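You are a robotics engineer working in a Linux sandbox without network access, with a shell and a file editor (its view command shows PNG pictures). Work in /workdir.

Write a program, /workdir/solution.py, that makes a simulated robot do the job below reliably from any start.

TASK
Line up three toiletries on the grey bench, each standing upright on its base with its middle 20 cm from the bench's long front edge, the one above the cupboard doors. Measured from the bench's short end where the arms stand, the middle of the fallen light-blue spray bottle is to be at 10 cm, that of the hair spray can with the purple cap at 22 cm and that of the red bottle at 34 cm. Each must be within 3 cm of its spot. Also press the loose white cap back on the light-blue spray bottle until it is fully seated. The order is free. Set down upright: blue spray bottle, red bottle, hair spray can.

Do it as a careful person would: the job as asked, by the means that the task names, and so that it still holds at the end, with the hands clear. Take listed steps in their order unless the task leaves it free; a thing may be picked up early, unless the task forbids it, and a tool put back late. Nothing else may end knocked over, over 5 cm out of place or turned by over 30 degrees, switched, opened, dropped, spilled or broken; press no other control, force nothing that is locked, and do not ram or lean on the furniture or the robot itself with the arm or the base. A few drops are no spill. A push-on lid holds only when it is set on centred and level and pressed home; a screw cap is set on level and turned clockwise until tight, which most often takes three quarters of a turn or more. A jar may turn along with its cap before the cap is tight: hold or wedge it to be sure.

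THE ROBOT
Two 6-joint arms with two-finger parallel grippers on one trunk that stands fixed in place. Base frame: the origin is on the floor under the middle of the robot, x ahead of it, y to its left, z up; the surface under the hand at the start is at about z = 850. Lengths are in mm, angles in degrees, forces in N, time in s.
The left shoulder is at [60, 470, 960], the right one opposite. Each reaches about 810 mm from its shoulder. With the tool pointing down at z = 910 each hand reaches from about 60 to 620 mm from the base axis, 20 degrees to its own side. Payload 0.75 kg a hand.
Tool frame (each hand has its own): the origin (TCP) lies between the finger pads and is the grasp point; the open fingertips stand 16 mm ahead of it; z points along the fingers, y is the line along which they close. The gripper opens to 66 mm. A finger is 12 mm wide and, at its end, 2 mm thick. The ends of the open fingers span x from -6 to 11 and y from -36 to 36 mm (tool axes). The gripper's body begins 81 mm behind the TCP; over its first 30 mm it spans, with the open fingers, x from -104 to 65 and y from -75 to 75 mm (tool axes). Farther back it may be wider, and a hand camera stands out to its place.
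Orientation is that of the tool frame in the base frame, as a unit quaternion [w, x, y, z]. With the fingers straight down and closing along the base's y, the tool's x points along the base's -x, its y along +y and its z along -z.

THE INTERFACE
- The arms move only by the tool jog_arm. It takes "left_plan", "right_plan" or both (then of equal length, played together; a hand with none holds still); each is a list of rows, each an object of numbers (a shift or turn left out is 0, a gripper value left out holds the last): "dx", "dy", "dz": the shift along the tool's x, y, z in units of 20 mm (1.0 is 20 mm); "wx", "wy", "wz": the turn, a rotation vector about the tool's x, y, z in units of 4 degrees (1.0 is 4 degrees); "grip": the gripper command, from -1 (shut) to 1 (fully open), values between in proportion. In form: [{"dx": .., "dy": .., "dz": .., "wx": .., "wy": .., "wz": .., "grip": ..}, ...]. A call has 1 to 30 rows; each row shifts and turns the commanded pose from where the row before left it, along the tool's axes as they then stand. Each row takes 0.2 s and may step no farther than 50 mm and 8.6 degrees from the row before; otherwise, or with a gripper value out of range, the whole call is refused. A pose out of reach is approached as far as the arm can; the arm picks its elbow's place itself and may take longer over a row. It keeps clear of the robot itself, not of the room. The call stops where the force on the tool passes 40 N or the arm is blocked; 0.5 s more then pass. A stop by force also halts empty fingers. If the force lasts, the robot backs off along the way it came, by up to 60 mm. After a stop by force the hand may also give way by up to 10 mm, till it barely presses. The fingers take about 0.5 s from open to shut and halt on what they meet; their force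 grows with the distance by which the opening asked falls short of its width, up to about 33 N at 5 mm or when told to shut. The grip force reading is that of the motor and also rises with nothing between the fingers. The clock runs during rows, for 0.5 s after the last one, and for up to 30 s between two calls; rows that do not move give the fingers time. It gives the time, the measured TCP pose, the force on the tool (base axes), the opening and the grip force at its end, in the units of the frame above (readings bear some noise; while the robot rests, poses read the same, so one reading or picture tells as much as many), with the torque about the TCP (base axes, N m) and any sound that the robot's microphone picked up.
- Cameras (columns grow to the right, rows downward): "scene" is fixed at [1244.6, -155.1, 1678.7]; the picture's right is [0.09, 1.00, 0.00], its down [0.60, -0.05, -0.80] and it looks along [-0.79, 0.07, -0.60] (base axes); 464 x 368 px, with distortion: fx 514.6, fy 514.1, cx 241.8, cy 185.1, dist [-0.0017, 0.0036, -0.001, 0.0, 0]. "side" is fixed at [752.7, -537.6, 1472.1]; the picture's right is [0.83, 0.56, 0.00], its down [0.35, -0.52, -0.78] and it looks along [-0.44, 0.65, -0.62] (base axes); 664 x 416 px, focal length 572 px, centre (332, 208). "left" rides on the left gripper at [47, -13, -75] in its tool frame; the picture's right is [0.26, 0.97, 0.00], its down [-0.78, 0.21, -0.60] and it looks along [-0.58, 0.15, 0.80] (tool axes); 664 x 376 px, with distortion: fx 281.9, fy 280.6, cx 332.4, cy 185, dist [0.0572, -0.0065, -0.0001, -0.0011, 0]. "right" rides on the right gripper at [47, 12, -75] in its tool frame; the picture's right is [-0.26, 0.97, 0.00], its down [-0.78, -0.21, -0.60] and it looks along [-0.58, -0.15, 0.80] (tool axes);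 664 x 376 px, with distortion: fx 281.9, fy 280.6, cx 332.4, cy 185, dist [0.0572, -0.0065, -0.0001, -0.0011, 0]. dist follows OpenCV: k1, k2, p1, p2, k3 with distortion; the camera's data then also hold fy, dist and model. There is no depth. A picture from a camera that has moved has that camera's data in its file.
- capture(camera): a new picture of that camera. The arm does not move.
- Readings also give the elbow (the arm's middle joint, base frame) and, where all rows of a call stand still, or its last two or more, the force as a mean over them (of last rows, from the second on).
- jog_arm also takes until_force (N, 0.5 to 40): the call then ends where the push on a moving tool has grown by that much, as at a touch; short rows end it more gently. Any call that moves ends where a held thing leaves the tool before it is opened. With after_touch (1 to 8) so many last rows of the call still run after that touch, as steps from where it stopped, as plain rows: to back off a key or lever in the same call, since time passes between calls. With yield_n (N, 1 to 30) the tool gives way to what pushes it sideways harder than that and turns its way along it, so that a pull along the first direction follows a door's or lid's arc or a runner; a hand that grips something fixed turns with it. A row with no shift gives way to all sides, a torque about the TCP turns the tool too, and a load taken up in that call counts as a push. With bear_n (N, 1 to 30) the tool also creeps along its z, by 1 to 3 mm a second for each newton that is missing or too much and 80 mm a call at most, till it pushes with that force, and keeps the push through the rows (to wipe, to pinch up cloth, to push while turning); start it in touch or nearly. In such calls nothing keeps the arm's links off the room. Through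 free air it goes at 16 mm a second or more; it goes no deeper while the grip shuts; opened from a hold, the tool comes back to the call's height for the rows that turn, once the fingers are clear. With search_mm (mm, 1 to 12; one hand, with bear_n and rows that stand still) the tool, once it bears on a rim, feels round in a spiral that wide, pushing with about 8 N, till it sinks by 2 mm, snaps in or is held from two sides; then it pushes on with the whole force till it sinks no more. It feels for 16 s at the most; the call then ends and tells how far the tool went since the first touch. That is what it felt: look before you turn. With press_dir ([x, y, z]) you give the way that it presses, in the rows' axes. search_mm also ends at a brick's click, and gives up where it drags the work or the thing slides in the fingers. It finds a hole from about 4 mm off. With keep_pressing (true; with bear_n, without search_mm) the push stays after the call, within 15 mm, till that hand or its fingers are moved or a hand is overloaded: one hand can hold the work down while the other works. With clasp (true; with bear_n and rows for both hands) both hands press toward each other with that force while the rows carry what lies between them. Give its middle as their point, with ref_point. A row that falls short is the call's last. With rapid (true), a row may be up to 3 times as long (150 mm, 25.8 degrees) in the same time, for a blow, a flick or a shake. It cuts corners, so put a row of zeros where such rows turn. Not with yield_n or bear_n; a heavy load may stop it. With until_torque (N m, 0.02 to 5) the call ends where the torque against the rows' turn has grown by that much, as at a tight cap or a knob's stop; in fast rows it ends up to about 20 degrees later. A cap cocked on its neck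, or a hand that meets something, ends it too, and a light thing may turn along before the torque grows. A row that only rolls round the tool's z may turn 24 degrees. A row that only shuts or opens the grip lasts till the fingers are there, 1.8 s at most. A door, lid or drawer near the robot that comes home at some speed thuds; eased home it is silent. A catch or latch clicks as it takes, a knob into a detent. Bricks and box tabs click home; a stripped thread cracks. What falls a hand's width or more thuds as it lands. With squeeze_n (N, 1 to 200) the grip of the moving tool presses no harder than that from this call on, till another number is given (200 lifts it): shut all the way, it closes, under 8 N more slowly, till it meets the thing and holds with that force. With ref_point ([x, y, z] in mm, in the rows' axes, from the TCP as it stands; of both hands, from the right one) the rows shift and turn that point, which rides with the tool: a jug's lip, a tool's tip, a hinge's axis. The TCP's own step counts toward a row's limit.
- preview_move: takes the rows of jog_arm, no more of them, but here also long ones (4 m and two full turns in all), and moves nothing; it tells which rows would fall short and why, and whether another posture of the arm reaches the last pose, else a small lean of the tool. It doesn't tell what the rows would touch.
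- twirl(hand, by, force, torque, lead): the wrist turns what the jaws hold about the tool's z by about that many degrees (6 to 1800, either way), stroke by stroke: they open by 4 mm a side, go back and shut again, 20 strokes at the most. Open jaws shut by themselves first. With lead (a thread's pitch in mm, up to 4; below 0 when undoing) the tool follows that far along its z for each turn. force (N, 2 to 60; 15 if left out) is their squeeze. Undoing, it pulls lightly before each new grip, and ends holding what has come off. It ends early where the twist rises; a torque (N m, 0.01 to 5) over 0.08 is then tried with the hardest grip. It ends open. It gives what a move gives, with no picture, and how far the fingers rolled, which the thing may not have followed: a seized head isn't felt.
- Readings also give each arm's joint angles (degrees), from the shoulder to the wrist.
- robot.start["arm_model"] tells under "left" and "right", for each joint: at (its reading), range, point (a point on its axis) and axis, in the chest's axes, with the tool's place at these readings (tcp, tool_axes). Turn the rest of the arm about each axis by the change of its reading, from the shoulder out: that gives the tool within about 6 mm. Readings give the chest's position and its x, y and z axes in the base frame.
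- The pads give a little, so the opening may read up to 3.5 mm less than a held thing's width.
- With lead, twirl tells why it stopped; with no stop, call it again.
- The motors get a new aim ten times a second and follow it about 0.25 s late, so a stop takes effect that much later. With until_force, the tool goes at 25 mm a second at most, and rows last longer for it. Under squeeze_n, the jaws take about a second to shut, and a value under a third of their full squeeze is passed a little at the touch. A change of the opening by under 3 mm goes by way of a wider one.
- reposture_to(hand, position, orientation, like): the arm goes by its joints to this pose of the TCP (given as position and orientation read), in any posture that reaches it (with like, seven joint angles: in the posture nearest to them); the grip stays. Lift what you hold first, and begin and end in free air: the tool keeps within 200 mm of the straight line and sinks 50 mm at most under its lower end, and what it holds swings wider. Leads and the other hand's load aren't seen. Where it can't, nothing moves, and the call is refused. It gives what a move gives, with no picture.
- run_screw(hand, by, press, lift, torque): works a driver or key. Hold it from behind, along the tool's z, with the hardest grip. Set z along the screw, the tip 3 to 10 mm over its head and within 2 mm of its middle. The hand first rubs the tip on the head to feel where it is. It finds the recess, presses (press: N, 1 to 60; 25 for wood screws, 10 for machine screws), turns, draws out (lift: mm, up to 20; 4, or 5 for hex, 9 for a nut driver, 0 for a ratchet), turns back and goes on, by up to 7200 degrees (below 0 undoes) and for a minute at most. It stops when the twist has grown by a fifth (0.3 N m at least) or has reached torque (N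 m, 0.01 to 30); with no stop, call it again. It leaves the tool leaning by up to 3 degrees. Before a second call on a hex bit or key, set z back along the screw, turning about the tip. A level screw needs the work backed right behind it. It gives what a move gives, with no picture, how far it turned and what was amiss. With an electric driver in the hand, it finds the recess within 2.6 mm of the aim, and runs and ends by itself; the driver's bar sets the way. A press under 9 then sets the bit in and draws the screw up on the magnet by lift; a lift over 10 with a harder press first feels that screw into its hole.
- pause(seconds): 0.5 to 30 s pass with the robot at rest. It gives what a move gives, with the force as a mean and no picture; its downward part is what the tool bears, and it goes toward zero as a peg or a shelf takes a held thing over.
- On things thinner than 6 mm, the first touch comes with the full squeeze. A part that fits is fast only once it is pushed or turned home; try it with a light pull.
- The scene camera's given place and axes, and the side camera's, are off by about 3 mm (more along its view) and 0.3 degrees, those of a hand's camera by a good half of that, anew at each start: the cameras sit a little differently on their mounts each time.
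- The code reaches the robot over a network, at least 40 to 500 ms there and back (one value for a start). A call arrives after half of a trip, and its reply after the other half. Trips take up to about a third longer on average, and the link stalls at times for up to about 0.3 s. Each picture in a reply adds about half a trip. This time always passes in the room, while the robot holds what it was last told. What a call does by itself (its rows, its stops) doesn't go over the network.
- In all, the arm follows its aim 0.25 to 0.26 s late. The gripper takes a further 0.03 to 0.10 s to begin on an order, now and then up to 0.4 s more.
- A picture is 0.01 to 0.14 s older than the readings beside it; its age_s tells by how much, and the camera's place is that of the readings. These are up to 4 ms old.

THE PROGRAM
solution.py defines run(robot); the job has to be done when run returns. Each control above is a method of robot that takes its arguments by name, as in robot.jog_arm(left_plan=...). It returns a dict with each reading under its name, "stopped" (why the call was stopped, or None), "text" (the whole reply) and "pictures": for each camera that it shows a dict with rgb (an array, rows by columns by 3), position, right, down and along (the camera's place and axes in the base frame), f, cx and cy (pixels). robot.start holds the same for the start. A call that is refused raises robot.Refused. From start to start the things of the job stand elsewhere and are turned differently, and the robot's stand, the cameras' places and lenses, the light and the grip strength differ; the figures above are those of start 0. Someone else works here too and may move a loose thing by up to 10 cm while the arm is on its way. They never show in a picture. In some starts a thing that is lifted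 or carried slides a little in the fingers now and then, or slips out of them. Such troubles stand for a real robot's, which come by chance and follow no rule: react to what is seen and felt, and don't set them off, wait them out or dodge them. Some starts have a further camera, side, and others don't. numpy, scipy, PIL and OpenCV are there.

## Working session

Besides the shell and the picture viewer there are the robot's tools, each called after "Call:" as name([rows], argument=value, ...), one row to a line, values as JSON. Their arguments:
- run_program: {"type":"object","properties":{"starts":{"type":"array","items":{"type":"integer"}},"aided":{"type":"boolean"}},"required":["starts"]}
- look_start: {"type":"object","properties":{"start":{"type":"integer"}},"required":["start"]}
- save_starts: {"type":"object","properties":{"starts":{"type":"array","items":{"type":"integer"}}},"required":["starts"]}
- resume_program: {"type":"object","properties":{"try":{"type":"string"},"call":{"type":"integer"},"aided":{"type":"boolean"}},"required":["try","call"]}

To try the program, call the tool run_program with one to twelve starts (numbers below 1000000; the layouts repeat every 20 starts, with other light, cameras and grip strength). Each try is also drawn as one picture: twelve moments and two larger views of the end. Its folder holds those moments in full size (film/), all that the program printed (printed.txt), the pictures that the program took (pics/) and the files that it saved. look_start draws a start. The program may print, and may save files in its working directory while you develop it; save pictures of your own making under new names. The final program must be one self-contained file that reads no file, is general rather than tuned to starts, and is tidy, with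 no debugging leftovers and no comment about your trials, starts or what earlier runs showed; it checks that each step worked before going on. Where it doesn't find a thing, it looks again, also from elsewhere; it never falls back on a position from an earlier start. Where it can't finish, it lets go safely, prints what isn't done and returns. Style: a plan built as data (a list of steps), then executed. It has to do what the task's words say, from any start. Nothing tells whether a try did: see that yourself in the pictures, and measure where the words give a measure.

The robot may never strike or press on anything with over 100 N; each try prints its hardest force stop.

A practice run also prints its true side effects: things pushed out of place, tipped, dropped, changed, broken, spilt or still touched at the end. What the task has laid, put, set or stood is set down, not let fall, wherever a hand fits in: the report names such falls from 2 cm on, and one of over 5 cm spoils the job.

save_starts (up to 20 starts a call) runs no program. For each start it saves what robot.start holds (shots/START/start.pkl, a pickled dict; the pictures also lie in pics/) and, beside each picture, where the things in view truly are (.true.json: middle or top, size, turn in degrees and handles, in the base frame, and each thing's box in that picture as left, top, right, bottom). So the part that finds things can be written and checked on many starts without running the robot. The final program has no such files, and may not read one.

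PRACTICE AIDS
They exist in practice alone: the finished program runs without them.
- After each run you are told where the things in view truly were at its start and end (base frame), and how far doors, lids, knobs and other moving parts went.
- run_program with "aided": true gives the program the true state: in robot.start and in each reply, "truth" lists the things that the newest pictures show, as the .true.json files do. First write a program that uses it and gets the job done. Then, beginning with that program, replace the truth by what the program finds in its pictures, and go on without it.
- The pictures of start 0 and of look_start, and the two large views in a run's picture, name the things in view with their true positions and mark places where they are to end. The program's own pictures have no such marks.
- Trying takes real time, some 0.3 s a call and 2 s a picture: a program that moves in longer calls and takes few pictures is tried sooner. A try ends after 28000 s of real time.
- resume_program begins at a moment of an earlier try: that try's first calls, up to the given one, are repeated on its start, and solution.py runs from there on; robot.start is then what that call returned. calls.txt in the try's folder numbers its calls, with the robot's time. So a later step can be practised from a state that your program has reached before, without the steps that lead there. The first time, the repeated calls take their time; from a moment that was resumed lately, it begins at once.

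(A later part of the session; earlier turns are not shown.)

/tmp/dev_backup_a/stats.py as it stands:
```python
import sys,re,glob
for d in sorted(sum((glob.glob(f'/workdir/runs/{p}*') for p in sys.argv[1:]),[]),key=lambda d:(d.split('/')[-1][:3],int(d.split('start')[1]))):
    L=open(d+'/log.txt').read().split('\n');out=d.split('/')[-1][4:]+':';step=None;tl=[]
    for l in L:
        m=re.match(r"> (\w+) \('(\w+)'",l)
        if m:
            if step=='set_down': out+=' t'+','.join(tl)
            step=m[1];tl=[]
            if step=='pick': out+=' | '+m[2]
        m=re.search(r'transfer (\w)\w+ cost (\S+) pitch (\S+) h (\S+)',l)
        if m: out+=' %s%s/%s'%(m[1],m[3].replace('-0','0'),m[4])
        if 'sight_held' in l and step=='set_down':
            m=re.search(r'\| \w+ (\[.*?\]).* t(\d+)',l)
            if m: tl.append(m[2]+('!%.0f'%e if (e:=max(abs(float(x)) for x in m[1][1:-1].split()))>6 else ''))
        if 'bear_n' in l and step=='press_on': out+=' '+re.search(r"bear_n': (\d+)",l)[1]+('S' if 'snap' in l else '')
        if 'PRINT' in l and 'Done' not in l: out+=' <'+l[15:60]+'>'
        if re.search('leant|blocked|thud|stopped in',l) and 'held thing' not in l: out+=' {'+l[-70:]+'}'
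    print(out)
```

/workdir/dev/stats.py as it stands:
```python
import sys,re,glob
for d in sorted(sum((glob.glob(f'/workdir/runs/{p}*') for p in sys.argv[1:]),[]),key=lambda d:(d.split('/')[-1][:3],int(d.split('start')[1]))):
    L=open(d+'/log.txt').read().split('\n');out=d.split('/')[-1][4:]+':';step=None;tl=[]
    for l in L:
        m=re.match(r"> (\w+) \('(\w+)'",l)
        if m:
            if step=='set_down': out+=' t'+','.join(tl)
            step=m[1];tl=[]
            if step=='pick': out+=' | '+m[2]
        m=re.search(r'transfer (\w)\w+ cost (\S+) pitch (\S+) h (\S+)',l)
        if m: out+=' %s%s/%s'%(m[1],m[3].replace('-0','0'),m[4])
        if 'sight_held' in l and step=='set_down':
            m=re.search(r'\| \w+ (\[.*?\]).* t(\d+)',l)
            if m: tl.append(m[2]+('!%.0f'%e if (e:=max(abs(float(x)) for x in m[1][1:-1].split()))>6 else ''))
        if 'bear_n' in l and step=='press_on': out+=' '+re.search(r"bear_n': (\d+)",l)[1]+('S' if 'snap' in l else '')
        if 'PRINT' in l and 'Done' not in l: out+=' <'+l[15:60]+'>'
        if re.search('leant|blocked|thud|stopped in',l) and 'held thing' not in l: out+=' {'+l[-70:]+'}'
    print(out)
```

Call:
run_program(starts=[1,12,7,3,4,8,10,0], aided=true)

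```text
start 1: the program ran to its end; ended at 314 s after 160 calls; force stops 0; side effects: none; picture: runs/013_start1/film.png
truly, at the start (base frame, mm): face mist bottle middle [421.0, -120.0, 872.0], turned 90.0 degrees; bench front top [1050.0, -48.0, 850.0], turned 90.0 degrees; hair oil bottle middle [525.0, 28.0, 932.0], turned 96.0 degrees; hair spray can middle [338.0, -32.0, 927.0], turned 53.0 degrees; lid middle [338.0, -32.0, 994.0], turned 53.0 degrees; spray bottle trigger middle [371.0, -454.0, 1075.0], turned to -0.0 degrees (shut 0.0, open 20.0); spray bottle middle [335.0, -460.0, 985.0], turned -170.0 degrees; hair gel bottle middle [349.0, -294.0, 864.0], turned 166.0 degrees; bottle cap middle [362.0, -242.0, 865.0], turned 166.0 degrees; spray cap middle [380.0, -200.0, 874.0], turned 90.0 degrees; hair oil flip lid middle [525.0, 28.0, 1020.0], turned to -0.0 degrees (shut 0.0, open 150.0); rinsing beaker middle [500.0, -490.0, 900.0], turned 90.0 degrees; lid middle [640.0, -480.0, 1051.0], turned -175.0 degrees; toothbrush mug middle [395.0, -605.0, 1170.0], turned -170.0 degrees; toothbrush middle [417.0, -593.0, 1218.0], turned 34.0 degrees; face mist spray button middle [514.0, -120.0, 872.0], slid to -0.0 (shut 0.0, open 5.0)
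truly, at the end (base frame, mm): face mist bottle middle [371.0, -123.0, 931.0], turned 125.0 degrees; hair oil bottle middle [615.0, -116.0, 932.0], turned 7.0 degrees; hair spray can middle [492.0, -122.0, 927.0], turned 98.0 degrees; face mist spray button middle [371.0, -123.0, 1024.0], slid to -0.0 (shut 0.0, open 5.0); spray bottle trigger middle [371.0, -454.0, 1075.0], turned to -0.0 degrees (shut 0.0, open 20.0); lid middle [492.0, -122.0, 994.0], turned 98.0 degrees; bottle cap middle [362.0, -242.0, 865.0], turned 166.0 degrees; hair gel bottle middle [349.0, -294.0, 864.0], turned 166.0 degrees; spray bottle middle [335.0, -460.0, 985.0], turned -170.0 degrees; hair oil flip lid middle [615.0, -117.0, 1020.0], turned to -0.0 degrees (shut 0.0, open 150.0); toothbrush middle [417.0, -593.0, 1218.0], turned 34.0 degrees; toothbrush mug middle [395.0, -605.0, 1170.0], turned -170.0 degrees; toothbrush middle [374.0, -619.0, 1218.0], turned -146.0 degrees; rinsing beaker middle [500.0, -490.0, 900.0], turned 90.0 degrees; spray cap middle [605.0, -202.0, 867.0], turned -144.0 degrees; lid middle [640.0, -480.0, 1051.0], turned -175.0 degrees
truly, parts that move: spray bottle trigger turns from 0 (shut) to 20 (open) degrees: -0 at the start, -0 to -0 on the way, -0 at the end; hair oil flip lid turns from 0 (shut) to 150 (open) degrees: -0 at the start, -0 to -0 on the way, -0 at the end; face mist spray button slides from 0 (shut) to 5 (open) mm: -0 at the start, -0 to -0 on the way, -0 at the end
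STAGED cap {'c': array([ 605., -202.,  867.]), 'axis': None, 'yaw': -144.0, 'tilt': 90, 'h': 24.5, 'n': 27}
Setback: no free way for the right arm
Not done: white cap

start 12: the program ran to its end; ended at 2186 s after 1322 calls; force stops 0; side effects: none; picture: runs/013_start12/film.png
truly, at the start (base frame, mm): face mist bottle middle [421.0, -120.0, 872.0], turned 90.0 degrees; bench front top [1050.0, -48.0, 850.0], turned 90.0 degrees; hair oil bottle middle [558.0, -21.0, 932.0], turned -7.0 degrees; hair spray can middle [348.0, 16.0, 927.0], turned 17.0 degrees; lid middle [348.0, 16.0, 994.0], turned 17.0 degrees; spray bottle trigger middle [371.0, -454.0, 1075.0], turned to -0.0 degrees (shut 0.0, open 20.0); spray cap middle [380.0, -200.0, 874.0], turned 90.0 degrees; hair oil flip lid middle [558.0, -21.0, 1020.0], turned to -0.0 degrees (shut 0.0, open 150.0); bottle cap middle [362.0, -242.0, 865.0], turned 166.0 degrees; hair gel bottle middle [349.0, -294.0, 864.0], turned 166.0 degrees; spray bottle middle [335.0, -460.0, 985.0], turned -170.0 degrees; face mist spray button middle [514.0, -120.0, 872.0], slid to -0.0 (shut 0.0, open 5.0); toothbrush middle [417.0, -593.0, 1218.0], turned 34.0 degrees; toothbrush mug middle [395.0, -605.0, 1170.0], turned -170.0 degrees; toothbrush middle [374.0, -619.0, 1218.0], turned -146.0 degrees; rinsing beaker middle [500.0, -490.0, 900.0], turned 90.0 degrees
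truly, at the end (base frame, mm): face mist bottle middle [470.0, -178.0, 872.0], turned 83.0 degrees; hair oil bottle middle [613.0, -120.0, 932.0], turned -6.0 degrees; hair spray can middle [348.0, 16.0, 927.0], turned 17.0 degrees; spray bottle trigger middle [371.0, -454.0, 1075.0], turned to -0.0 degrees (shut 0.0, open 20.0); lid middle [348.0, 16.0, 994.0], turned 17.0 degrees; bottle cap middle [362.0, -242.0, 865.0], turned 166.0 degrees; hair gel bottle middle [349.0, -294.0, 864.0], turned 166.0 degrees; spray bottle middle [335.0, -460.0, 985.0], turned -170.0 degrees; hair oil flip lid middle [613.0, -120.0, 1020.0], turned to -0.0 degrees (shut 0.0, open 150.0); toothbrush middle [417.0, -593.0, 1218.0], turned 34.0 degrees; face mist spray button middle [562.0, -189.0, 872.0], slid to -0.0 (shut 0.0, open 5.0); toothbrush mug middle [395.0, -605.0, 1170.0], turned -170.0 degrees; toothbrush middle [374.0, -619.0, 1218.0], turned -146.0 degrees; rinsing beaker middle [500.0, -490.0, 900.0], turned 90.0 degrees; spray cap middle [619.0, -221.0, 867.0], turned 27.0 degrees; lid middle [640.0, -480.0, 1051.0], turned -175.0 degrees
truly, parts that move: spray bottle trigger turns from 0 (shut) to 20 (open) degrees: -0 at the start, -0 to -0 on the way, -0 at the end; hair oil flip lid turns from 0 (shut) to 150 (open) degrees: -0 at the start, -0 to -0 on the way, -0 at the end; face mist spray button slides from 0 (shut) to 5 (open) mm: -0 at the start, -0 to 5 on the way, -0 at the end
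STAGED cap {'c': array([ 494., -254.,  867.]), 'axis': None, 'yaw': 61.0, 'tilt': 90, 'h': 24.5, 'n': 29}
Setback: no grasp on the white cap
Setback: the cap doesn't snap on
Setback: the cap doesn't snap on
Setback: the cap doesn't snap on
Setback: the cap doesn't snap on
Setback: the cap doesn't snap on
Setback: the cap doesn't snap on
Setback: the cap doesn't snap on
Setback: the cap doesn't snap on
Setback: the cap doesn't snap on
Setback: the cap doesn't snap on
Setback: the cap doesn't snap on
Setback: the cap doesn't snap on
Not done: hair spray can, blue spray bottle, white cap

start 7: the program ran to its end; ended at 666 s after 448 calls; force stops 1, the hardest at 58 N; side effects: none; picture: runs/013_start7/film.png
truly, at the start (base frame, mm): face mist bottle middle [421.0, -120.0, 872.0], turned 90.0 degrees; bench front top [1050.0, -48.0, 850.0], turned 90.0 degrees; hair oil bottle middle [606.0, 20.0, 932.0], turned 28.0 degrees; hair spray can middle [367.0, 47.0, 927.0], turned -58.0 degrees; lid middle [367.0, 47.0, 994.0], turned -58.0 degrees; spray cap middle [380.0, -200.0, 874.0], turned 90.0 degrees; bottle cap middle [362.0, -242.0, 865.0], turned 166.0 degrees; hair gel bottle middle [349.0, -294.0, 864.0], turned 166.0 degrees; spray bottle trigger middle [371.0, -454.0, 1075.0], turned to -0.0 degrees (shut 0.0, open 20.0); spray bottle middle [335.0, -460.0, 985.0], turned -170.0 degrees; face mist spray button middle [514.0, -120.0, 872.0], slid to -0.0 (shut 0.0, open 5.0); rinsing beaker middle [500.0, -490.0, 900.0], turned 90.0 degrees; hair oil flip lid middle [606.0, 20.0, 1020.0], turned to -0.0 degrees (shut 0.0, open 150.0); hand cream bottle middle [627.0, -332.0, 864.0], turned -122.0 degrees; lid middle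 [640.0, -480.0, 1051.0], turned -175.0 degrees; toothbrush mug middle [395.0, -605.0, 1170.0], turned -170.0 degrees
truly, at the end (base frame, mm): face mist bottle middle [370.0, -176.0, 872.0], turned 115.0 degrees; hair oil bottle middle [614.0, -117.0, 932.0], turned 0.0 degrees; hair spray can middle [494.0, -121.0, 927.0], turned -28.0 degrees; spray bottle trigger middle [371.0, -454.0, 1075.0], turned to -0.0 degrees (shut 0.0, open 20.0); lid middle [494.0, -121.0, 994.0], turned -28.0 degrees; spray bottle middle [335.0, -460.0, 985.0], turned -170.0 degrees; hair oil flip lid middle [614.0, -117.0, 1020.0], turned to -0.0 degrees (shut 0.0, open 150.0); lid middle [640.0, -480.0, 1051.0], turned -175.0 degrees; toothbrush middle [417.0, -593.0, 1218.0], turned 34.0 degrees; bottle cap middle [372.0, -251.0, 865.0], turned 159.0 degrees; hair gel bottle middle [352.0, -301.0, 864.0], turned 159.0 degrees; toothbrush mug middle [395.0, -605.0, 1170.0], turned -170.0 degrees; rinsing beaker middle [500.0, -490.0, 900.0], turned 90.0 degrees; toothbrush middle [374.0, -619.0, 1218.0], turned -146.0 degrees; spray cap middle [289.0, -214.0, 868.0], turned -88.0 degrees; hand cream bottle middle [627.0, -332.0, 864.0], turned -122.0 degrees
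truly, parts that move: spray bottle trigger turns from 0 (shut) to 20 (open) degrees: -0 at the start, -0 to -0 on the way, -0 at the end; face mist spray button slides from 0 (shut) to 5 (open) mm: -0 at the start, -0 to -0 on the way, -0 at the end; hair oil flip lid turns from 0 (shut) to 150 (open) degrees: -0 at the start, -0 to -0 on the way, -0 at the end
Setback: the blue spray bottle isn't where it was
Setback: the right arm can't reach its aim
Setback: can't find the white cap
Setback: can't find the white cap
Setback: can't find the white cap
Setback: can't find the white cap
Setback: can't find the white cap
Setback: can't find the white cap
Setback: can't find the white cap
Setback: can't find the white cap
Setback: can't find the white cap
Setback: can't find the white cap
Setback: can't find the white cap
Setback: can't find the white cap
Setback: can't find the white cap
Not done: blue spray bottle, white cap

start 3: the program ran to its end; ended at 344 s after 225 calls; force stops 0; side effects: none; picture: runs/013_start3/film.png
truly, at the start (base frame, mm): face mist bottle middle [421.0, -120.0, 872.0], turned 90.0 degrees; bench front top [1050.0, -48.0, 850.0], turned 90.0 degrees; hair oil bottle middle [566.0, -30.0, 932.0], turned -174.0 degrees; hair spray can middle [364.0, 44.0, 927.0], turned -121.0 degrees; lid middle [364.0, 44.0, 994.0], turned -121.0 degrees; spray bottle trigger middle [371.0, -453.0, 1075.0], turned to -0.0 degrees (shut 0.0, open 20.0); hair oil flip lid middle [566.0, -29.0, 1020.0], turned to -0.0 degrees (shut 0.0, open 150.0); spray cap middle [380.0, -200.0, 874.0], turned 90.0 degrees; bottle cap middle [362.0, -242.0, 865.0], turned 166.0 degrees; hair gel bottle middle [349.0, -294.0, 864.0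], turned 166.0 degrees; spray bottle middle [335.0, -460.0, 985.0], turned -170.0 degrees; face mist spray button middle [514.0, -120.0, 872.0], slid to -0.0 (shut 0.0, open 5.0); toothbrush mug middle [395.0, -605.0, 1170.0], turned -170.0 degrees; rinsing beaker middle [500.0, -490.0, 900.0], turned 90.0 degrees
truly, at the end (base frame, mm): face mist bottle middle [373.0, -121.0, 931.0], turned 120.0 degrees; hair oil bottle middle [614.0, -122.0, 932.0], turned -178.0 degrees; hair spray can middle [493.0, -125.0, 927.0], turned -89.0 degrees; spray cap middle [373.0, -121.0, 1017.0], turned 16.0 degrees; spray bottle trigger middle [371.0, -453.0, 1075.0], turned to -0.0 degrees (shut 0.0, open 20.0); lid middle [493.0, -125.0, 994.0], turned -89.0 degrees; bottle cap middle [362.0, -242.0, 865.0], turned 166.0 degrees; hair gel bottle middle [349.0, -294.0, 864.0], turned 166.0 degrees; spray bottle middle [335.0, -460.0, 985.0], turned -170.0 degrees; hair oil flip lid middle [614.0, -122.0, 1020.0], turned to -0.0 degrees (shut 0.0, open 150.0); toothbrush mug middle [395.0, -605.0, 1170.0], turned -170.0 degrees; rinsing beaker middle [500.0, -490.0, 900.0], turned 90.0 degrees; lid middle [640.0, -480.0, 1051.0], turned -175.0 degrees; hand cream bottle middle [627.0, -332.0, 864.0], turned -122.0 degrees
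truly, parts that move: spray bottle trigger turns from 0 (shut) to 20 (open) degrees: -0 at the start, -0 to -0 on the way, -0 at the end; hair oil flip lid turns from 0 (shut) to 150 (open) degrees: -0 at the start, -0 to -0 on the way, -0 at the end; face mist spray button slides from 0 (shut) to 5 (open) mm: -0 at the start, -0 to -0 on the way, -0 at the end
STAGED blue {'c': array([ 494., -140.,  872.]), 'axis': array([0.8, 0.5, 0. ]), 'yaw': 122.0, 'tilt': 90, 'h': 81.0, 'n': 33}
Done.

start 4: the program ran to its end; ended at 410 s after 245 calls; force stops 0; side effects: none; picture: runs/013_start4/film.png
truly, at the start (base frame, mm): face mist bottle middle [421.0, -70.0, 872.0], turned 90.0 degrees; bench front top [1050.0, 2.0, 850.0], turned 90.0 degrees; hair oil bottle middle [559.0, 84.0, 932.0], turned 85.0 degrees; hair spray can middle [338.0, 4.0, 927.0], turned 154.0 degrees; lid middle [338.0, 4.0, 994.0], turned 154.0 degrees; spray bottle trigger middle [371.0, -404.0, 1075.0], turned to -0.0 degrees (shut 0.0, open 20.0); spray cap middle [380.0, -150.0, 874.0], turned 90.0 degrees; hair gel bottle middle [349.0, -244.0, 864.0], turned 166.0 degrees; bottle cap middle [362.0, -192.0, 865.0], turned 166.0 degrees; spray bottle middle [335.0, -410.0, 985.0], turned -170.0 degrees; hair oil flip lid middle [559.0, 84.0, 1020.0], turned to -0.0 degrees (shut 0.0, open 150.0); face mist spray button middle [514.0, -70.0, 872.0], slid to -0.0 (shut 0.0, open 5.0); rinsing beaker middle [500.0, -440.0, 900.0], turned 90.0 degrees; hand cream bottle middle [627.0, -282.0, 864.0], turned -122.0 degrees; toothbrush mug middle [395.0, -555.0, 1170.0], turned -170.0 degrees; lid middle [640.0, -430.0, 1051.0], turned -175.0 degrees
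truly, at the end (base frame, mm): face mist bottle middle [373.0, -73.0, 931.0], turned 138.0 degrees; bench front top [1050.0, 2.0, 850.0], turned 90.0 degrees; hair oil bottle middle [616.0, -72.0, 932.0], turned 127.0 degrees; hair spray can middle [494.0, -69.0, 927.0], turned 140.0 degrees; spray bottle trigger middle [371.0, -404.0, 1075.0], turned to -0.0 degrees (shut 0.0, open 20.0); spray cap middle [373.0, -73.0, 1017.0], turned -168.0 degrees; spray bottle middle [335.0, -410.0, 985.0], turned -170.0 degrees; lid middle [494.0, -69.0, 994.0], turned 140.0 degrees; hair gel bottle middle [349.0, -244.0, 864.0], turned 166.0 degrees; bottle cap middle [362.0, -192.0, 865.0], turned 166.0 degrees; toothbrush middle [417.0, -543.0, 1218.0], turned 34.0 degrees; toothbrush mug middle [395.0, -555.0, 1170.0], turned -170.0 degrees; toothbrush middle [374.0, -569.0, 1218.0], turned -146.0 degrees; hair oil flip lid middle [616.0, -72.0, 1020.0], turned to -0.0 degrees (shut 0.0, open 150.0); rinsing beaker middle [500.0, -440.0, 900.0], turned 90.0 degrees; lid middle [640.0, -430.0, 1051.0], turned -175.0 degrees
truly, parts that move: spray bottle trigger turns from 0 (shut) to 20 (open) degrees: -0 at the start, -0 to -0 on the way, -0 at the end; hair oil flip lid turns from 0 (shut) to 150 (open) degrees: -0 at the start, -0 to -0 on the way, -0 at the end; face mist spray button slides from 0 (shut) to 5 (open) mm: -0 at the start, -0 to -0 on the way, -0 at the end; right bench cupboard door turns from 0 (shut) to 108 (open) degrees: 0 at the start, 0 to 0 on the way, 0 at the end
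STAGED blue {'c': array([ 513., -113.,  872.]), 'axis': None, 'yaw': 129.0, 'tilt': 90, 'h': 81.0, 'n': 36}
Done.

start 8: the program ran to its end; ended at 671 s after 358 calls; force stops 0; side effects: deodorant can tipped; deodorant can on the floor; deodorant can/cap on the floor; picture: runs/013_start8/film.png
truly, at the start (base frame, mm): face mist bottle middle [421.0, -70.0, 872.0], turned 90.0 degrees; bench front top [1050.0, 2.0, 850.0], turned 90.0 degrees; hair oil bottle middle [602.0, 50.0, 932.0], turned 53.0 degrees; hair spray can middle [376.0, 0.0, 927.0], turned 72.0 degrees; lid middle [376.0, 0.0, 994.0], turned 72.0 degrees; spray bottle trigger middle [371.0, -404.0, 1075.0], turned to -0.0 degrees (shut 0.0, open 20.0); spray cap middle [380.0, -150.0, 874.0], turned 90.0 degrees; bottle cap middle [362.0, -192.0, 865.0], turned 166.0 degrees; hair gel bottle middle [349.0, -244.0, 864.0], turned 166.0 degrees; spray bottle middle [335.0, -410.0, 985.0], turned -170.0 degrees; face mist spray button middle [514.0, -70.0, 872.0], slid to -0.0 (shut 0.0, open 5.0); rinsing beaker middle [500.0, -440.0, 900.0], turned 90.0 degrees; hair oil flip lid middle [602.0, 50.0, 1020.0], turned to -0.0 degrees (shut 0.0, open 150.0); hand cream bottle middle [627.0, -282.0, 864.0], turned -122.0 degrees; lid middle [640.0, -430.0, 1051.0], turned -175.0 degrees; toothbrush mug middle [395.0, -555.0, 1170.0], turned -170.0 degrees
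truly, at the end (base frame, mm): face mist bottle middle [421.0, -70.0, 872.0], turned 90.0 degrees; hair oil bottle middle [602.0, 50.0, 932.0], turned 53.0 degrees; spray bottle trigger middle [371.0, -404.0, 1075.0], turned to -0.0 degrees (shut 0.0, open 20.0); toothbrush middle [417.0, -543.0, 1218.0], turned 34.0 degrees; toothbrush mug middle [395.0, -555.0, 1170.0], turned -170.0 degrees; spray bottle middle [335.0, -410.0, 985.0], turned -170.0 degrees; lid middle [640.0, -430.0, 1051.0], turned -175.0 degrees; toothbrush middle [374.0, -569.0, 1218.0], turned -146.0 degrees; hair oil flip lid middle [602.0, 50.0, 1020.0], turned to -0.0 degrees (shut 0.0, open 150.0); rinsing beaker middle [500.0, -440.0, 900.0], turned 90.0 degrees; hair gel bottle middle [349.0, -244.0, 864.0], turned 166.0 degrees; spray cap middle [380.0, -150.0, 874.0], turned 90.0 degrees; bottle cap middle [362.0, -192.0, 865.0], turned 166.0 degrees; mouthwash bottle middle [640.0, -430.0, 956.0], turned -175.0 degrees; hand cream bottle middle [627.0, -282.0, 864.0], turned -122.0 degrees; face mist spray button middle [514.0, -70.0, 872.0], slid to -0.0 (shut 0.0, open 5.0)
truly, parts that move: spray bottle trigger turns from 0 (shut) to 20 (open) degrees: -0 at the start, -0 to -0 on the way, -0 at the end; face mist spray button slides from 0 (shut) to 5 (open) mm: -0 at the start, -0 to -0 on the way, -0 at the end; hair oil flip lid turns from 0 (shut) to 150 (open) degrees: -0 at the start, -0 to -0 on the way, -0 at the end
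STAGED can {'c': array([281., 328.,  24.]), 'axis': None, 'yaw': -14.0, 'tilt': 90, 'h': 77.0, 'n': 30}
Setback: can't find the hair spray can
Setback: can't find the hair spray can
Setback: can't find the hair spray can
Setback: can't find the hair spray can
Setback: can't find the hair spray can
Setback: can't find the hair spray can
Setback: can't find the hair spray can
Setback: can't find the hair spray can
Setback: can't find the hair spray can
Setback: can't find the hair spray can
Setback: can't find the hair spray can
Setback: can't find the hair spray can
Setback: can't find the hair spray can
Setback: can't find the hair spray can
Setback: can't find the hair spray can
Not done: red bottle, hair spray can, blue spray bottle, white cap

start 10: the program ran to its end; ended at 479 s after 361 calls; force stops 0; side effects: hair oil tipped; deodorant can tipped; deodorant can on the floor; deodorant can/cap on the floor; deodorant can was dropped, not set down; picture: runs/013_start10/film.png
truly, at the start (base frame, mm): face mist bottle middle [421.0, -120.0, 872.0], turned 90.0 degrees; bench front top [1050.0, -48.0, 850.0], turned 90.0 degrees; hair oil bottle middle [528.0, 26.0, 932.0], turned -142.0 degrees; hair spray can middle [395.0, 49.0, 927.0], turned 57.0 degrees; lid middle [395.0, 49.0, 994.0], turned 57.0 degrees; spray cap middle [380.0, -200.0, 874.0], turned 90.0 degrees; bottle cap middle [362.0, -242.0, 865.0], turned 166.0 degrees; hair gel bottle middle [349.0, -294.0, 864.0], turned 166.0 degrees; spray bottle trigger middle [371.0, -454.0, 1075.0], turned to -0.0 degrees (shut 0.0, open 20.0); hair oil flip lid middle [528.0, 26.0, 1020.0], turned to -0.0 degrees (shut 0.0, open 150.0); spray bottle middle [335.0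, -460.0, 985.0], turned -170.0 degrees; face mist spray button middle [514.0, -120.0, 872.0], slid to -0.0 (shut 0.0, open 5.0); rinsing beaker middle [500.0, -490.0, 900.0], turned 90.0 degrees; hand cream bottle middle [627.0, -332.0, 864.0], turned -122.0 degrees; lid middle [640.0, -480.0, 1051.0], turned -175.0 degrees; toothbrush mug middle [395.0, -605.0, 1170.0], turned -170.0 degrees
truly, at the end (base frame, mm): face mist bottle middle [421.0, -120.0, 872.0], turned 90.0 degrees; hair oil bottle middle [602.0, -40.0, 867.0], turned -130.0 degrees; hair spray can middle [1127.0, 61.0, 24.0], turned 158.0 degrees; spray bottle trigger middle [371.0, -454.0, 1075.0], turned to -0.0 degrees (shut 0.0, open 20.0); spray bottle middle [335.0, -460.0, 985.0], turned -170.0 degrees; toothbrush middle [417.0, -593.0, 1218.0], turned 34.0 degrees; lid middle [640.0, -480.0, 1051.0], turned -175.0 degrees; toothbrush mug middle [395.0, -605.0, 1170.0], turned -170.0 degrees; spray cap middle [380.0, -200.0, 874.0], turned 90.0 degrees; hair gel bottle middle [349.0, -294.0, 864.0], turned 166.0 degrees; bottle cap middle [362.0, -242.0, 865.0], turned 166.0 degrees; toothbrush middle [374.0, -619.0, 1218.0], turned -146.0 degrees; rinsing beaker middle [500.0, -490.0, 900.0], turned 90.0 degrees; face mist spray button middle [514.0, -120.0, 872.0], slid to -0.0 (shut 0.0, open 5.0); hand cream bottle middle [627.0, -332.0, 864.0], turned -122.0 degrees; mouthwash bottle middle [640.0, -480.0, 956.0], turned -175.0 degrees
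truly, parts that move: spray bottle trigger turns from 0 (shut) to 20 (open) degrees: -0 at the start, -0 to -0 on the way, -0 at the end; hair oil flip lid turns from 0 (shut) to 150 (open) degrees: -0 at the start, -0 to -0 on the way, 0 at the end; face mist spray button slides from 0 (shut) to 5 (open) mm: -0 at the start, -0 to -0 on the way, -0 at the end
STAGED can {'c': array([1127.,   61.,   24.]), 'axis': None, 'yaw': 158.0, 'tilt': 90, 'h': 77.0, 'n': 33}
Setback: can't find the hair spray can
Setback: can't find the hair spray can
Setback: can't find the hair spray can
Setback: can't find the hair spray can
Setback: can't find the hair spray can
Setback: can't find the hair spray can
Setback: can't find the hair spray can
Setback: can't find the hair spray can
Setback: can't find the hair spray can
Setback: can't find the hair spray can
Setback: can't find the hair spray can
Setback: can't find the hair spray can
Setback: can't find the hair spray can
Setback: can't find the hair spray can
Setback: can't find the hair spray can
Not done: red bottle, hair spray can, blue spray bottle, white cap

start 0: the program ran to its end; ended at 315 s after 185 calls; force stops 0; side effects: hair oil tipped; picture: runs/013_start0/film.png
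truly, at the start (base frame, mm): face mist bottle middle [421.0, -120.0, 872.0], turned 90.0 degrees; bench front top [1050.0, -48.0, 850.0], turned 90.0 degrees; hair oil bottle middle [464.0, 33.0, 932.0], turned -176.0 degrees; hair spray can middle [303.0, -13.0, 927.0], turned 37.0 degrees; lid middle [303.0, -13.0, 994.0], turned 37.0 degrees; spray cap middle [380.0, -200.0, 874.0], turned 90.0 degrees; hair oil flip lid middle [464.0, 33.0, 1020.0], turned to -0.0 degrees (shut 0.0, open 150.0); bottle cap middle [362.0, -242.0, 865.0], turned 166.0 degrees; hair gel bottle middle [349.0, -294.0, 864.0], turned 166.0 degrees; spray bottle trigger middle [371.0, -454.0, 1075.0], turned to -0.0 degrees (shut 0.0, open 20.0); face mist spray button middle [514.0, -120.0, 872.0], slid to -0.0 (shut 0.0, open 5.0); spray bottle middle [335.0, -460.0, 985.0], turned -170.0 degrees; hand cream bottle middle [627.0, -332.0, 864.0], turned -122.0 degrees; rinsing beaker middle [500.0, -490.0, 900.0], turned 90.0 degrees; lid middle [640.0, -480.0, 1051.0], turned -175.0 degrees; bottle cap middle [675.0, -362.0, 865.0], turned -122.0 degrees
truly, at the end (base frame, mm): face mist bottle middle [369.0, -122.0, 931.0], turned -84.0 degrees; hair oil bottle middle [544.0, -38.0, 867.0], turned -134.0 degrees; hair spray can middle [493.0, -126.0, 927.0], turned -33.0 degrees; spray cap middle [369.0, -122.0, 1017.0], turned 101.0 degrees; spray bottle trigger middle [371.0, -454.0, 1075.0], turned to -0.0 degrees (shut 0.0, open 20.0); lid middle [493.0, -126.0, 994.0], turned -33.0 degrees; bottle cap middle [358.0, -242.0, 865.0], turned 168.0 degrees; hair gel bottle middle [347.0, -294.0, 864.0], turned 168.0 degrees; spray bottle middle [335.0, -460.0, 985.0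], turned -170.0 degrees; rinsing beaker middle [500.0, -490.0, 900.0], turned 90.0 degrees; lid middle [640.0, -480.0, 1051.0], turned -175.0 degrees; hair oil flip lid middle [606.0, -100.0, 868.0], turned to 0.0 degrees (shut 0.0, open 150.0); hand cream bottle middle [627.0, -332.0, 864.0], turned -122.0 degrees
truly, parts that move: hair oil flip lid turns from 0 (shut) to 150 (open) degrees: -0 at the start, -0 to -0 on the way, 0 at the end; spray bottle trigger turns from 0 (shut) to 20 (open) degrees: -0 at the start, -0 to -0 on the way, -0 at the end; face mist spray button slides from 0 (shut) to 5 (open) mm: -0 at the start, -0 to -0 on the way, -0 at the end
STAGED red {'c': array([405., -14., 867.]), 'axis': array([-0.6, -0.8,  0. ]), 'yaw': 140.0, 'tilt': 90, 'h': 81.5, 'n': 31}
Not done: red bottle
```

```bash
cd /workdir; grep -A45 '^> press_on' runs/013_start7/log.txt | grep -v -E "^  sight(_held)? [0-9]" | cut -c1-235 | sed -n 12,40p; echo; python dev/stats.py 013_start12 | cut -c1-700; grep -n -E "^>|PRINT|find_things" runs/013_start12/log.txt | cut -c1-230 | sed -n 5,36p
```

```text
  sight_cap_on_bottle 144 | spray [-3. 1.2 -0.1] | cap [-3.3 2.1 0.3] ax[-1. -1. 57.]/None t2 err [-1.2 2.5 0.2 -1. -2.3 -1.8] inhand [16.8 1.1 22.4] ax [-32.5 2.7 -47.1]
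  call 146 jog {'bear_n': 12.0} pos [372.4 -107.1 1020.8] F [9.8 4.3 18.2] open 31.4 31.8 heard: snap
  sight_cap_on_bottle 146 | spray [-3.2 1.7 0. ] TILT1 | cap [-3.1 1.8 -0.3] ax[-0. 1. 57.]/None t1 err [-0.9 2.5 0.3 -1. -2.4 -1.8] inhand [17.4 1.6 21.6] ax [-35.6 0.1 -44.9]
  call 148 jog {'bear_n': 20.0} pos [373.1 -104.7 1020.1] F [8.4 4.3 27.3] open 31.4 32.7 
  sight_cap_on_bottle 148 | spray [-2.7 3. -0.8] TILT2 | cap [-3.3 1.7 -0.3] ax[0. 2. 57.]/None t2 err [-0.8 2.4 0.4 -1. -2.4 -1.9] inhand [17.3 2.1 20.6] ax [-37.2 -1.6 -43.6]
  call 150 jog {'bear_n': 27.0} pos [373.5 -103.5 1011.4] F [4.4 1.9 32.1] open 31.8 33.0 
  sight_cap_on_bottle 150 | spray [-1.9 2.8 -0.8] TILT2 | cap [-3. 2.1 -8.9] ax[-1. 1. 57.]/None t3 err [-0.6 2.2 0.5 -1.1 -2.2 -1.8] inhand [17.3 2.1 20.6] ax [-37.2 -1.6 -43.6]
  call 152 rep {} pos [373.1 -103. 1011.9] F [-0.9 -0.9 6.1] open 31.4 32.9 
    slide 153 +2 miss [-0.6 0.3 0.1 0.9 -0.3 -4.2]
  bottle_comes_along 151 RET False | spray [-3.9 1.8 -9.8] TILT3 | cap [-4.6 2.4 -8.5] ax[-0. 2. 57.]/None t3 err [-0.7 2.2 0.5 -1.1 -2.4 -1.9] inhand [17.3 2.1 20.6] ax [-37.2 -1.6 -43.6]
    slide 156 +1 miss [-0.7 -0.2 0.1 0.2 -2.4 -3.7]
  sight_cap_on_bottle 156 RET False | spray [-4.9 4.8 -56.8] TILT3 | cap [-4.4 2. -8.5] ax[-1. 2. 57.]/None t3 err [-1. 2.1 0.4 -0.8 -3.2 -2.3] inhand [17.3 2.1 20.6] ax [-37.2 -1.6 -43.6]
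PRINT Setback: the blue spray bottle isn't where it was
> clear_hands call 157
> put_back call 157
  call 158 jog {} pos [411. -177.9 1009.7] F [-0.9 1.6 1.3] open 31.4 32.3 heard: pop / stopped in row 28 (right hand): the force on the tool passed its limit at 58 N (the readings are from after the stop); the commanded pose is now th
    travel 158 +1 miss [8.9 -11.4 -0.9 31.4 22.8 100.9] 0.3s q [34. -5. 123. 58. 15. -77.]

start12: | cap r72/33 <p {'c': array([494., -254., 867.]), 'axis': N> | red r35/110 t2 | cap <no grasp on the white cap> | cap r30/36 t178 | spray r0/94 t1 | cap r56/33 4 4 4 <the cap doesn't snap on> 3 | cap r56/33 4 4 4 <the cap doesn't snap on> 3 | cap r56/33 4 4 4 <the cap doesn't snap on> 3 | cap r56/33 4 4 4 <the cap doesn't snap on> 3 | cap r64/33 4 4 4 <the cap doesn't snap on> 3 | cap r56/33 4 4 4 <the cap doesn't snap on> 3 | cap r64/33 4 4 4 <the cap doesn't snap on> 3 | cap r72/33 4 4 4 <the cap doesn't snap on> 3 | cap r64/33 4 4 4 <the cap doesn't snap on> 3 | cap r64/33 4 4 4 <the cap doesn't snap on> 3 | cap r64/33 4 4 4 <the cap doesn't snap on> 3 | cap r72/33 4 4 12 20 4 12
26:> clear_hands call 29
30:  find_things 37 | red [-0.8 -1.5 -0.4] yaw-0 | can [-2.7 -1.8 -0. ] | spray [-2. -2.1 0.7] ax[57. 0. -0.]/[57. 0. 0.] t90 | cap [-0.8 -2. -0.5] ax[-50. 27. -0.]/None t90 
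32:> pick ('red', array([610. , -121.5, 850. ]), None, False) call 37
45:> set_down ('red', array([610. , -121.5, 850. ]), None, False) call 56
52:> check_place ('red', array([610. , -121.5, 850. ]), None, False) call 65
54:  find_things 70 | red [-0. -1.9 -0.4] yaw-0 | can [-2.8 -1.9 -0.1] | spray [-2.1 -2.2 0.6] ax[57. 0. -0.]/[57. 0. 0.] t90 | cap [-0.6 -2.3 -0.5] ax[50. -28. -0.]/None t90 
56:> pick ('cap', array([550.2, -221.6, 850. ]), None, False) call 70
57:PRINT Setback: no grasp on the white cap
58:> clear_hands call 70
60:  find_things 78 | red [-0.1 -1.9 -0.4] yaw-0 | can [-2.9 -1.9 -0.2] | spray [-2.1 -2.2 0.6] ax[57. 0. -0.]/[57. 0. 0.] t90 | cap [-0.9 -2.2 -0.6] ax[-51. 27. -0.]/None t90 
62:> pick ('cap', array([550.2, -221.6, 850. ]), None, False) call 78
75:> set_down ('cap', array([550.2, -221.6, 850. ]), None, False) call 92
82:> check_place ('cap', array([550.2, -221.6, 850. ]), None, False) call 101
84:  find_things 106 | red [-0.4 -1.9 -0.4] yaw-0 | can [-2.9 -2.1 -0.2] | spray [-2.5 -2.2 0.6] ax[57. 0. -0.]/[57. 0. 0.] t90 | cap [-0.5 -2.2 0.6] TILT180 
86:> pick ('spray', array([370., -122., 850.]), None, False) call 106
99:> set_down ('spray', array([370., -122., 850.]), None, False) call 122
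106:> check_place ('spray', array([370., -122., 850.]), None, False) call 133
108:  find_things 138 | red [-0.7 -1.8 -0.5] yaw-1 | can [-2.8 -2.4 -0.1] | spray [-2.1 -1.7 -0.3] | cap [-0.5 -2.3 0.9] TILT180 
110:> pick ('cap', None, None, False) call 138
123:> press_on ('cap', None, None, False) call 152
198:PRINT Setback: the cap doesn't snap on
199:> clear_hands call 214
200:> put_back call 214
209:  find_things 231 | red [-0.8 -1.9 -0.4] yaw-1 | can [-2.9 -2.2 -0. ] | spray [-2.5 -1.9 -0.3] | cap [-1.4 -3. 0.7] TILT180 
211:> pick ('cap', None, None, False) call 231
224:> press_on ('cap', None, None, False) call 246
299:PRINT Setback: the cap doesn't snap on
300:> clear_hands call 307
301:> put_back call 307
310:  find_things 323 | red [-0.9 -1.9 -0.5] yaw-1 | can [-2.9 -2.3 -0.1] | spray [-2.2 -2.5 -0.5] | cap [-0.8 -2.8 0.6] TILT180 
312:> pick ('cap', None, None, False) call 323
325:> press_on ('cap', None, None, False) call 339
```

```bash
cd /workdir; ls; cat dev/build.sh; wc -l dev/p*.py
```

```text
dev
pics
runs
shots
solution.py
start0
cd /workdir
cat dev/p[0-9]_*.py > dev/lib.py
if [ "$1" = dev ]; then (cat dev/lib.py; echo "_OPT='$2'.split(',')"; cat dev/hooks.py $3) > solution.py; fi
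if [ "$1" = final ]; then cp dev/lib.py solution.py; fi
  226 dev/p1_geom.py
  146 dev/p2_shapes.py
  483 dev/p3_vision.py
  249 dev/p4_plan.py
  251 dev/p5_arm.py
  353 dev/p6_job.py
 1708 total
```

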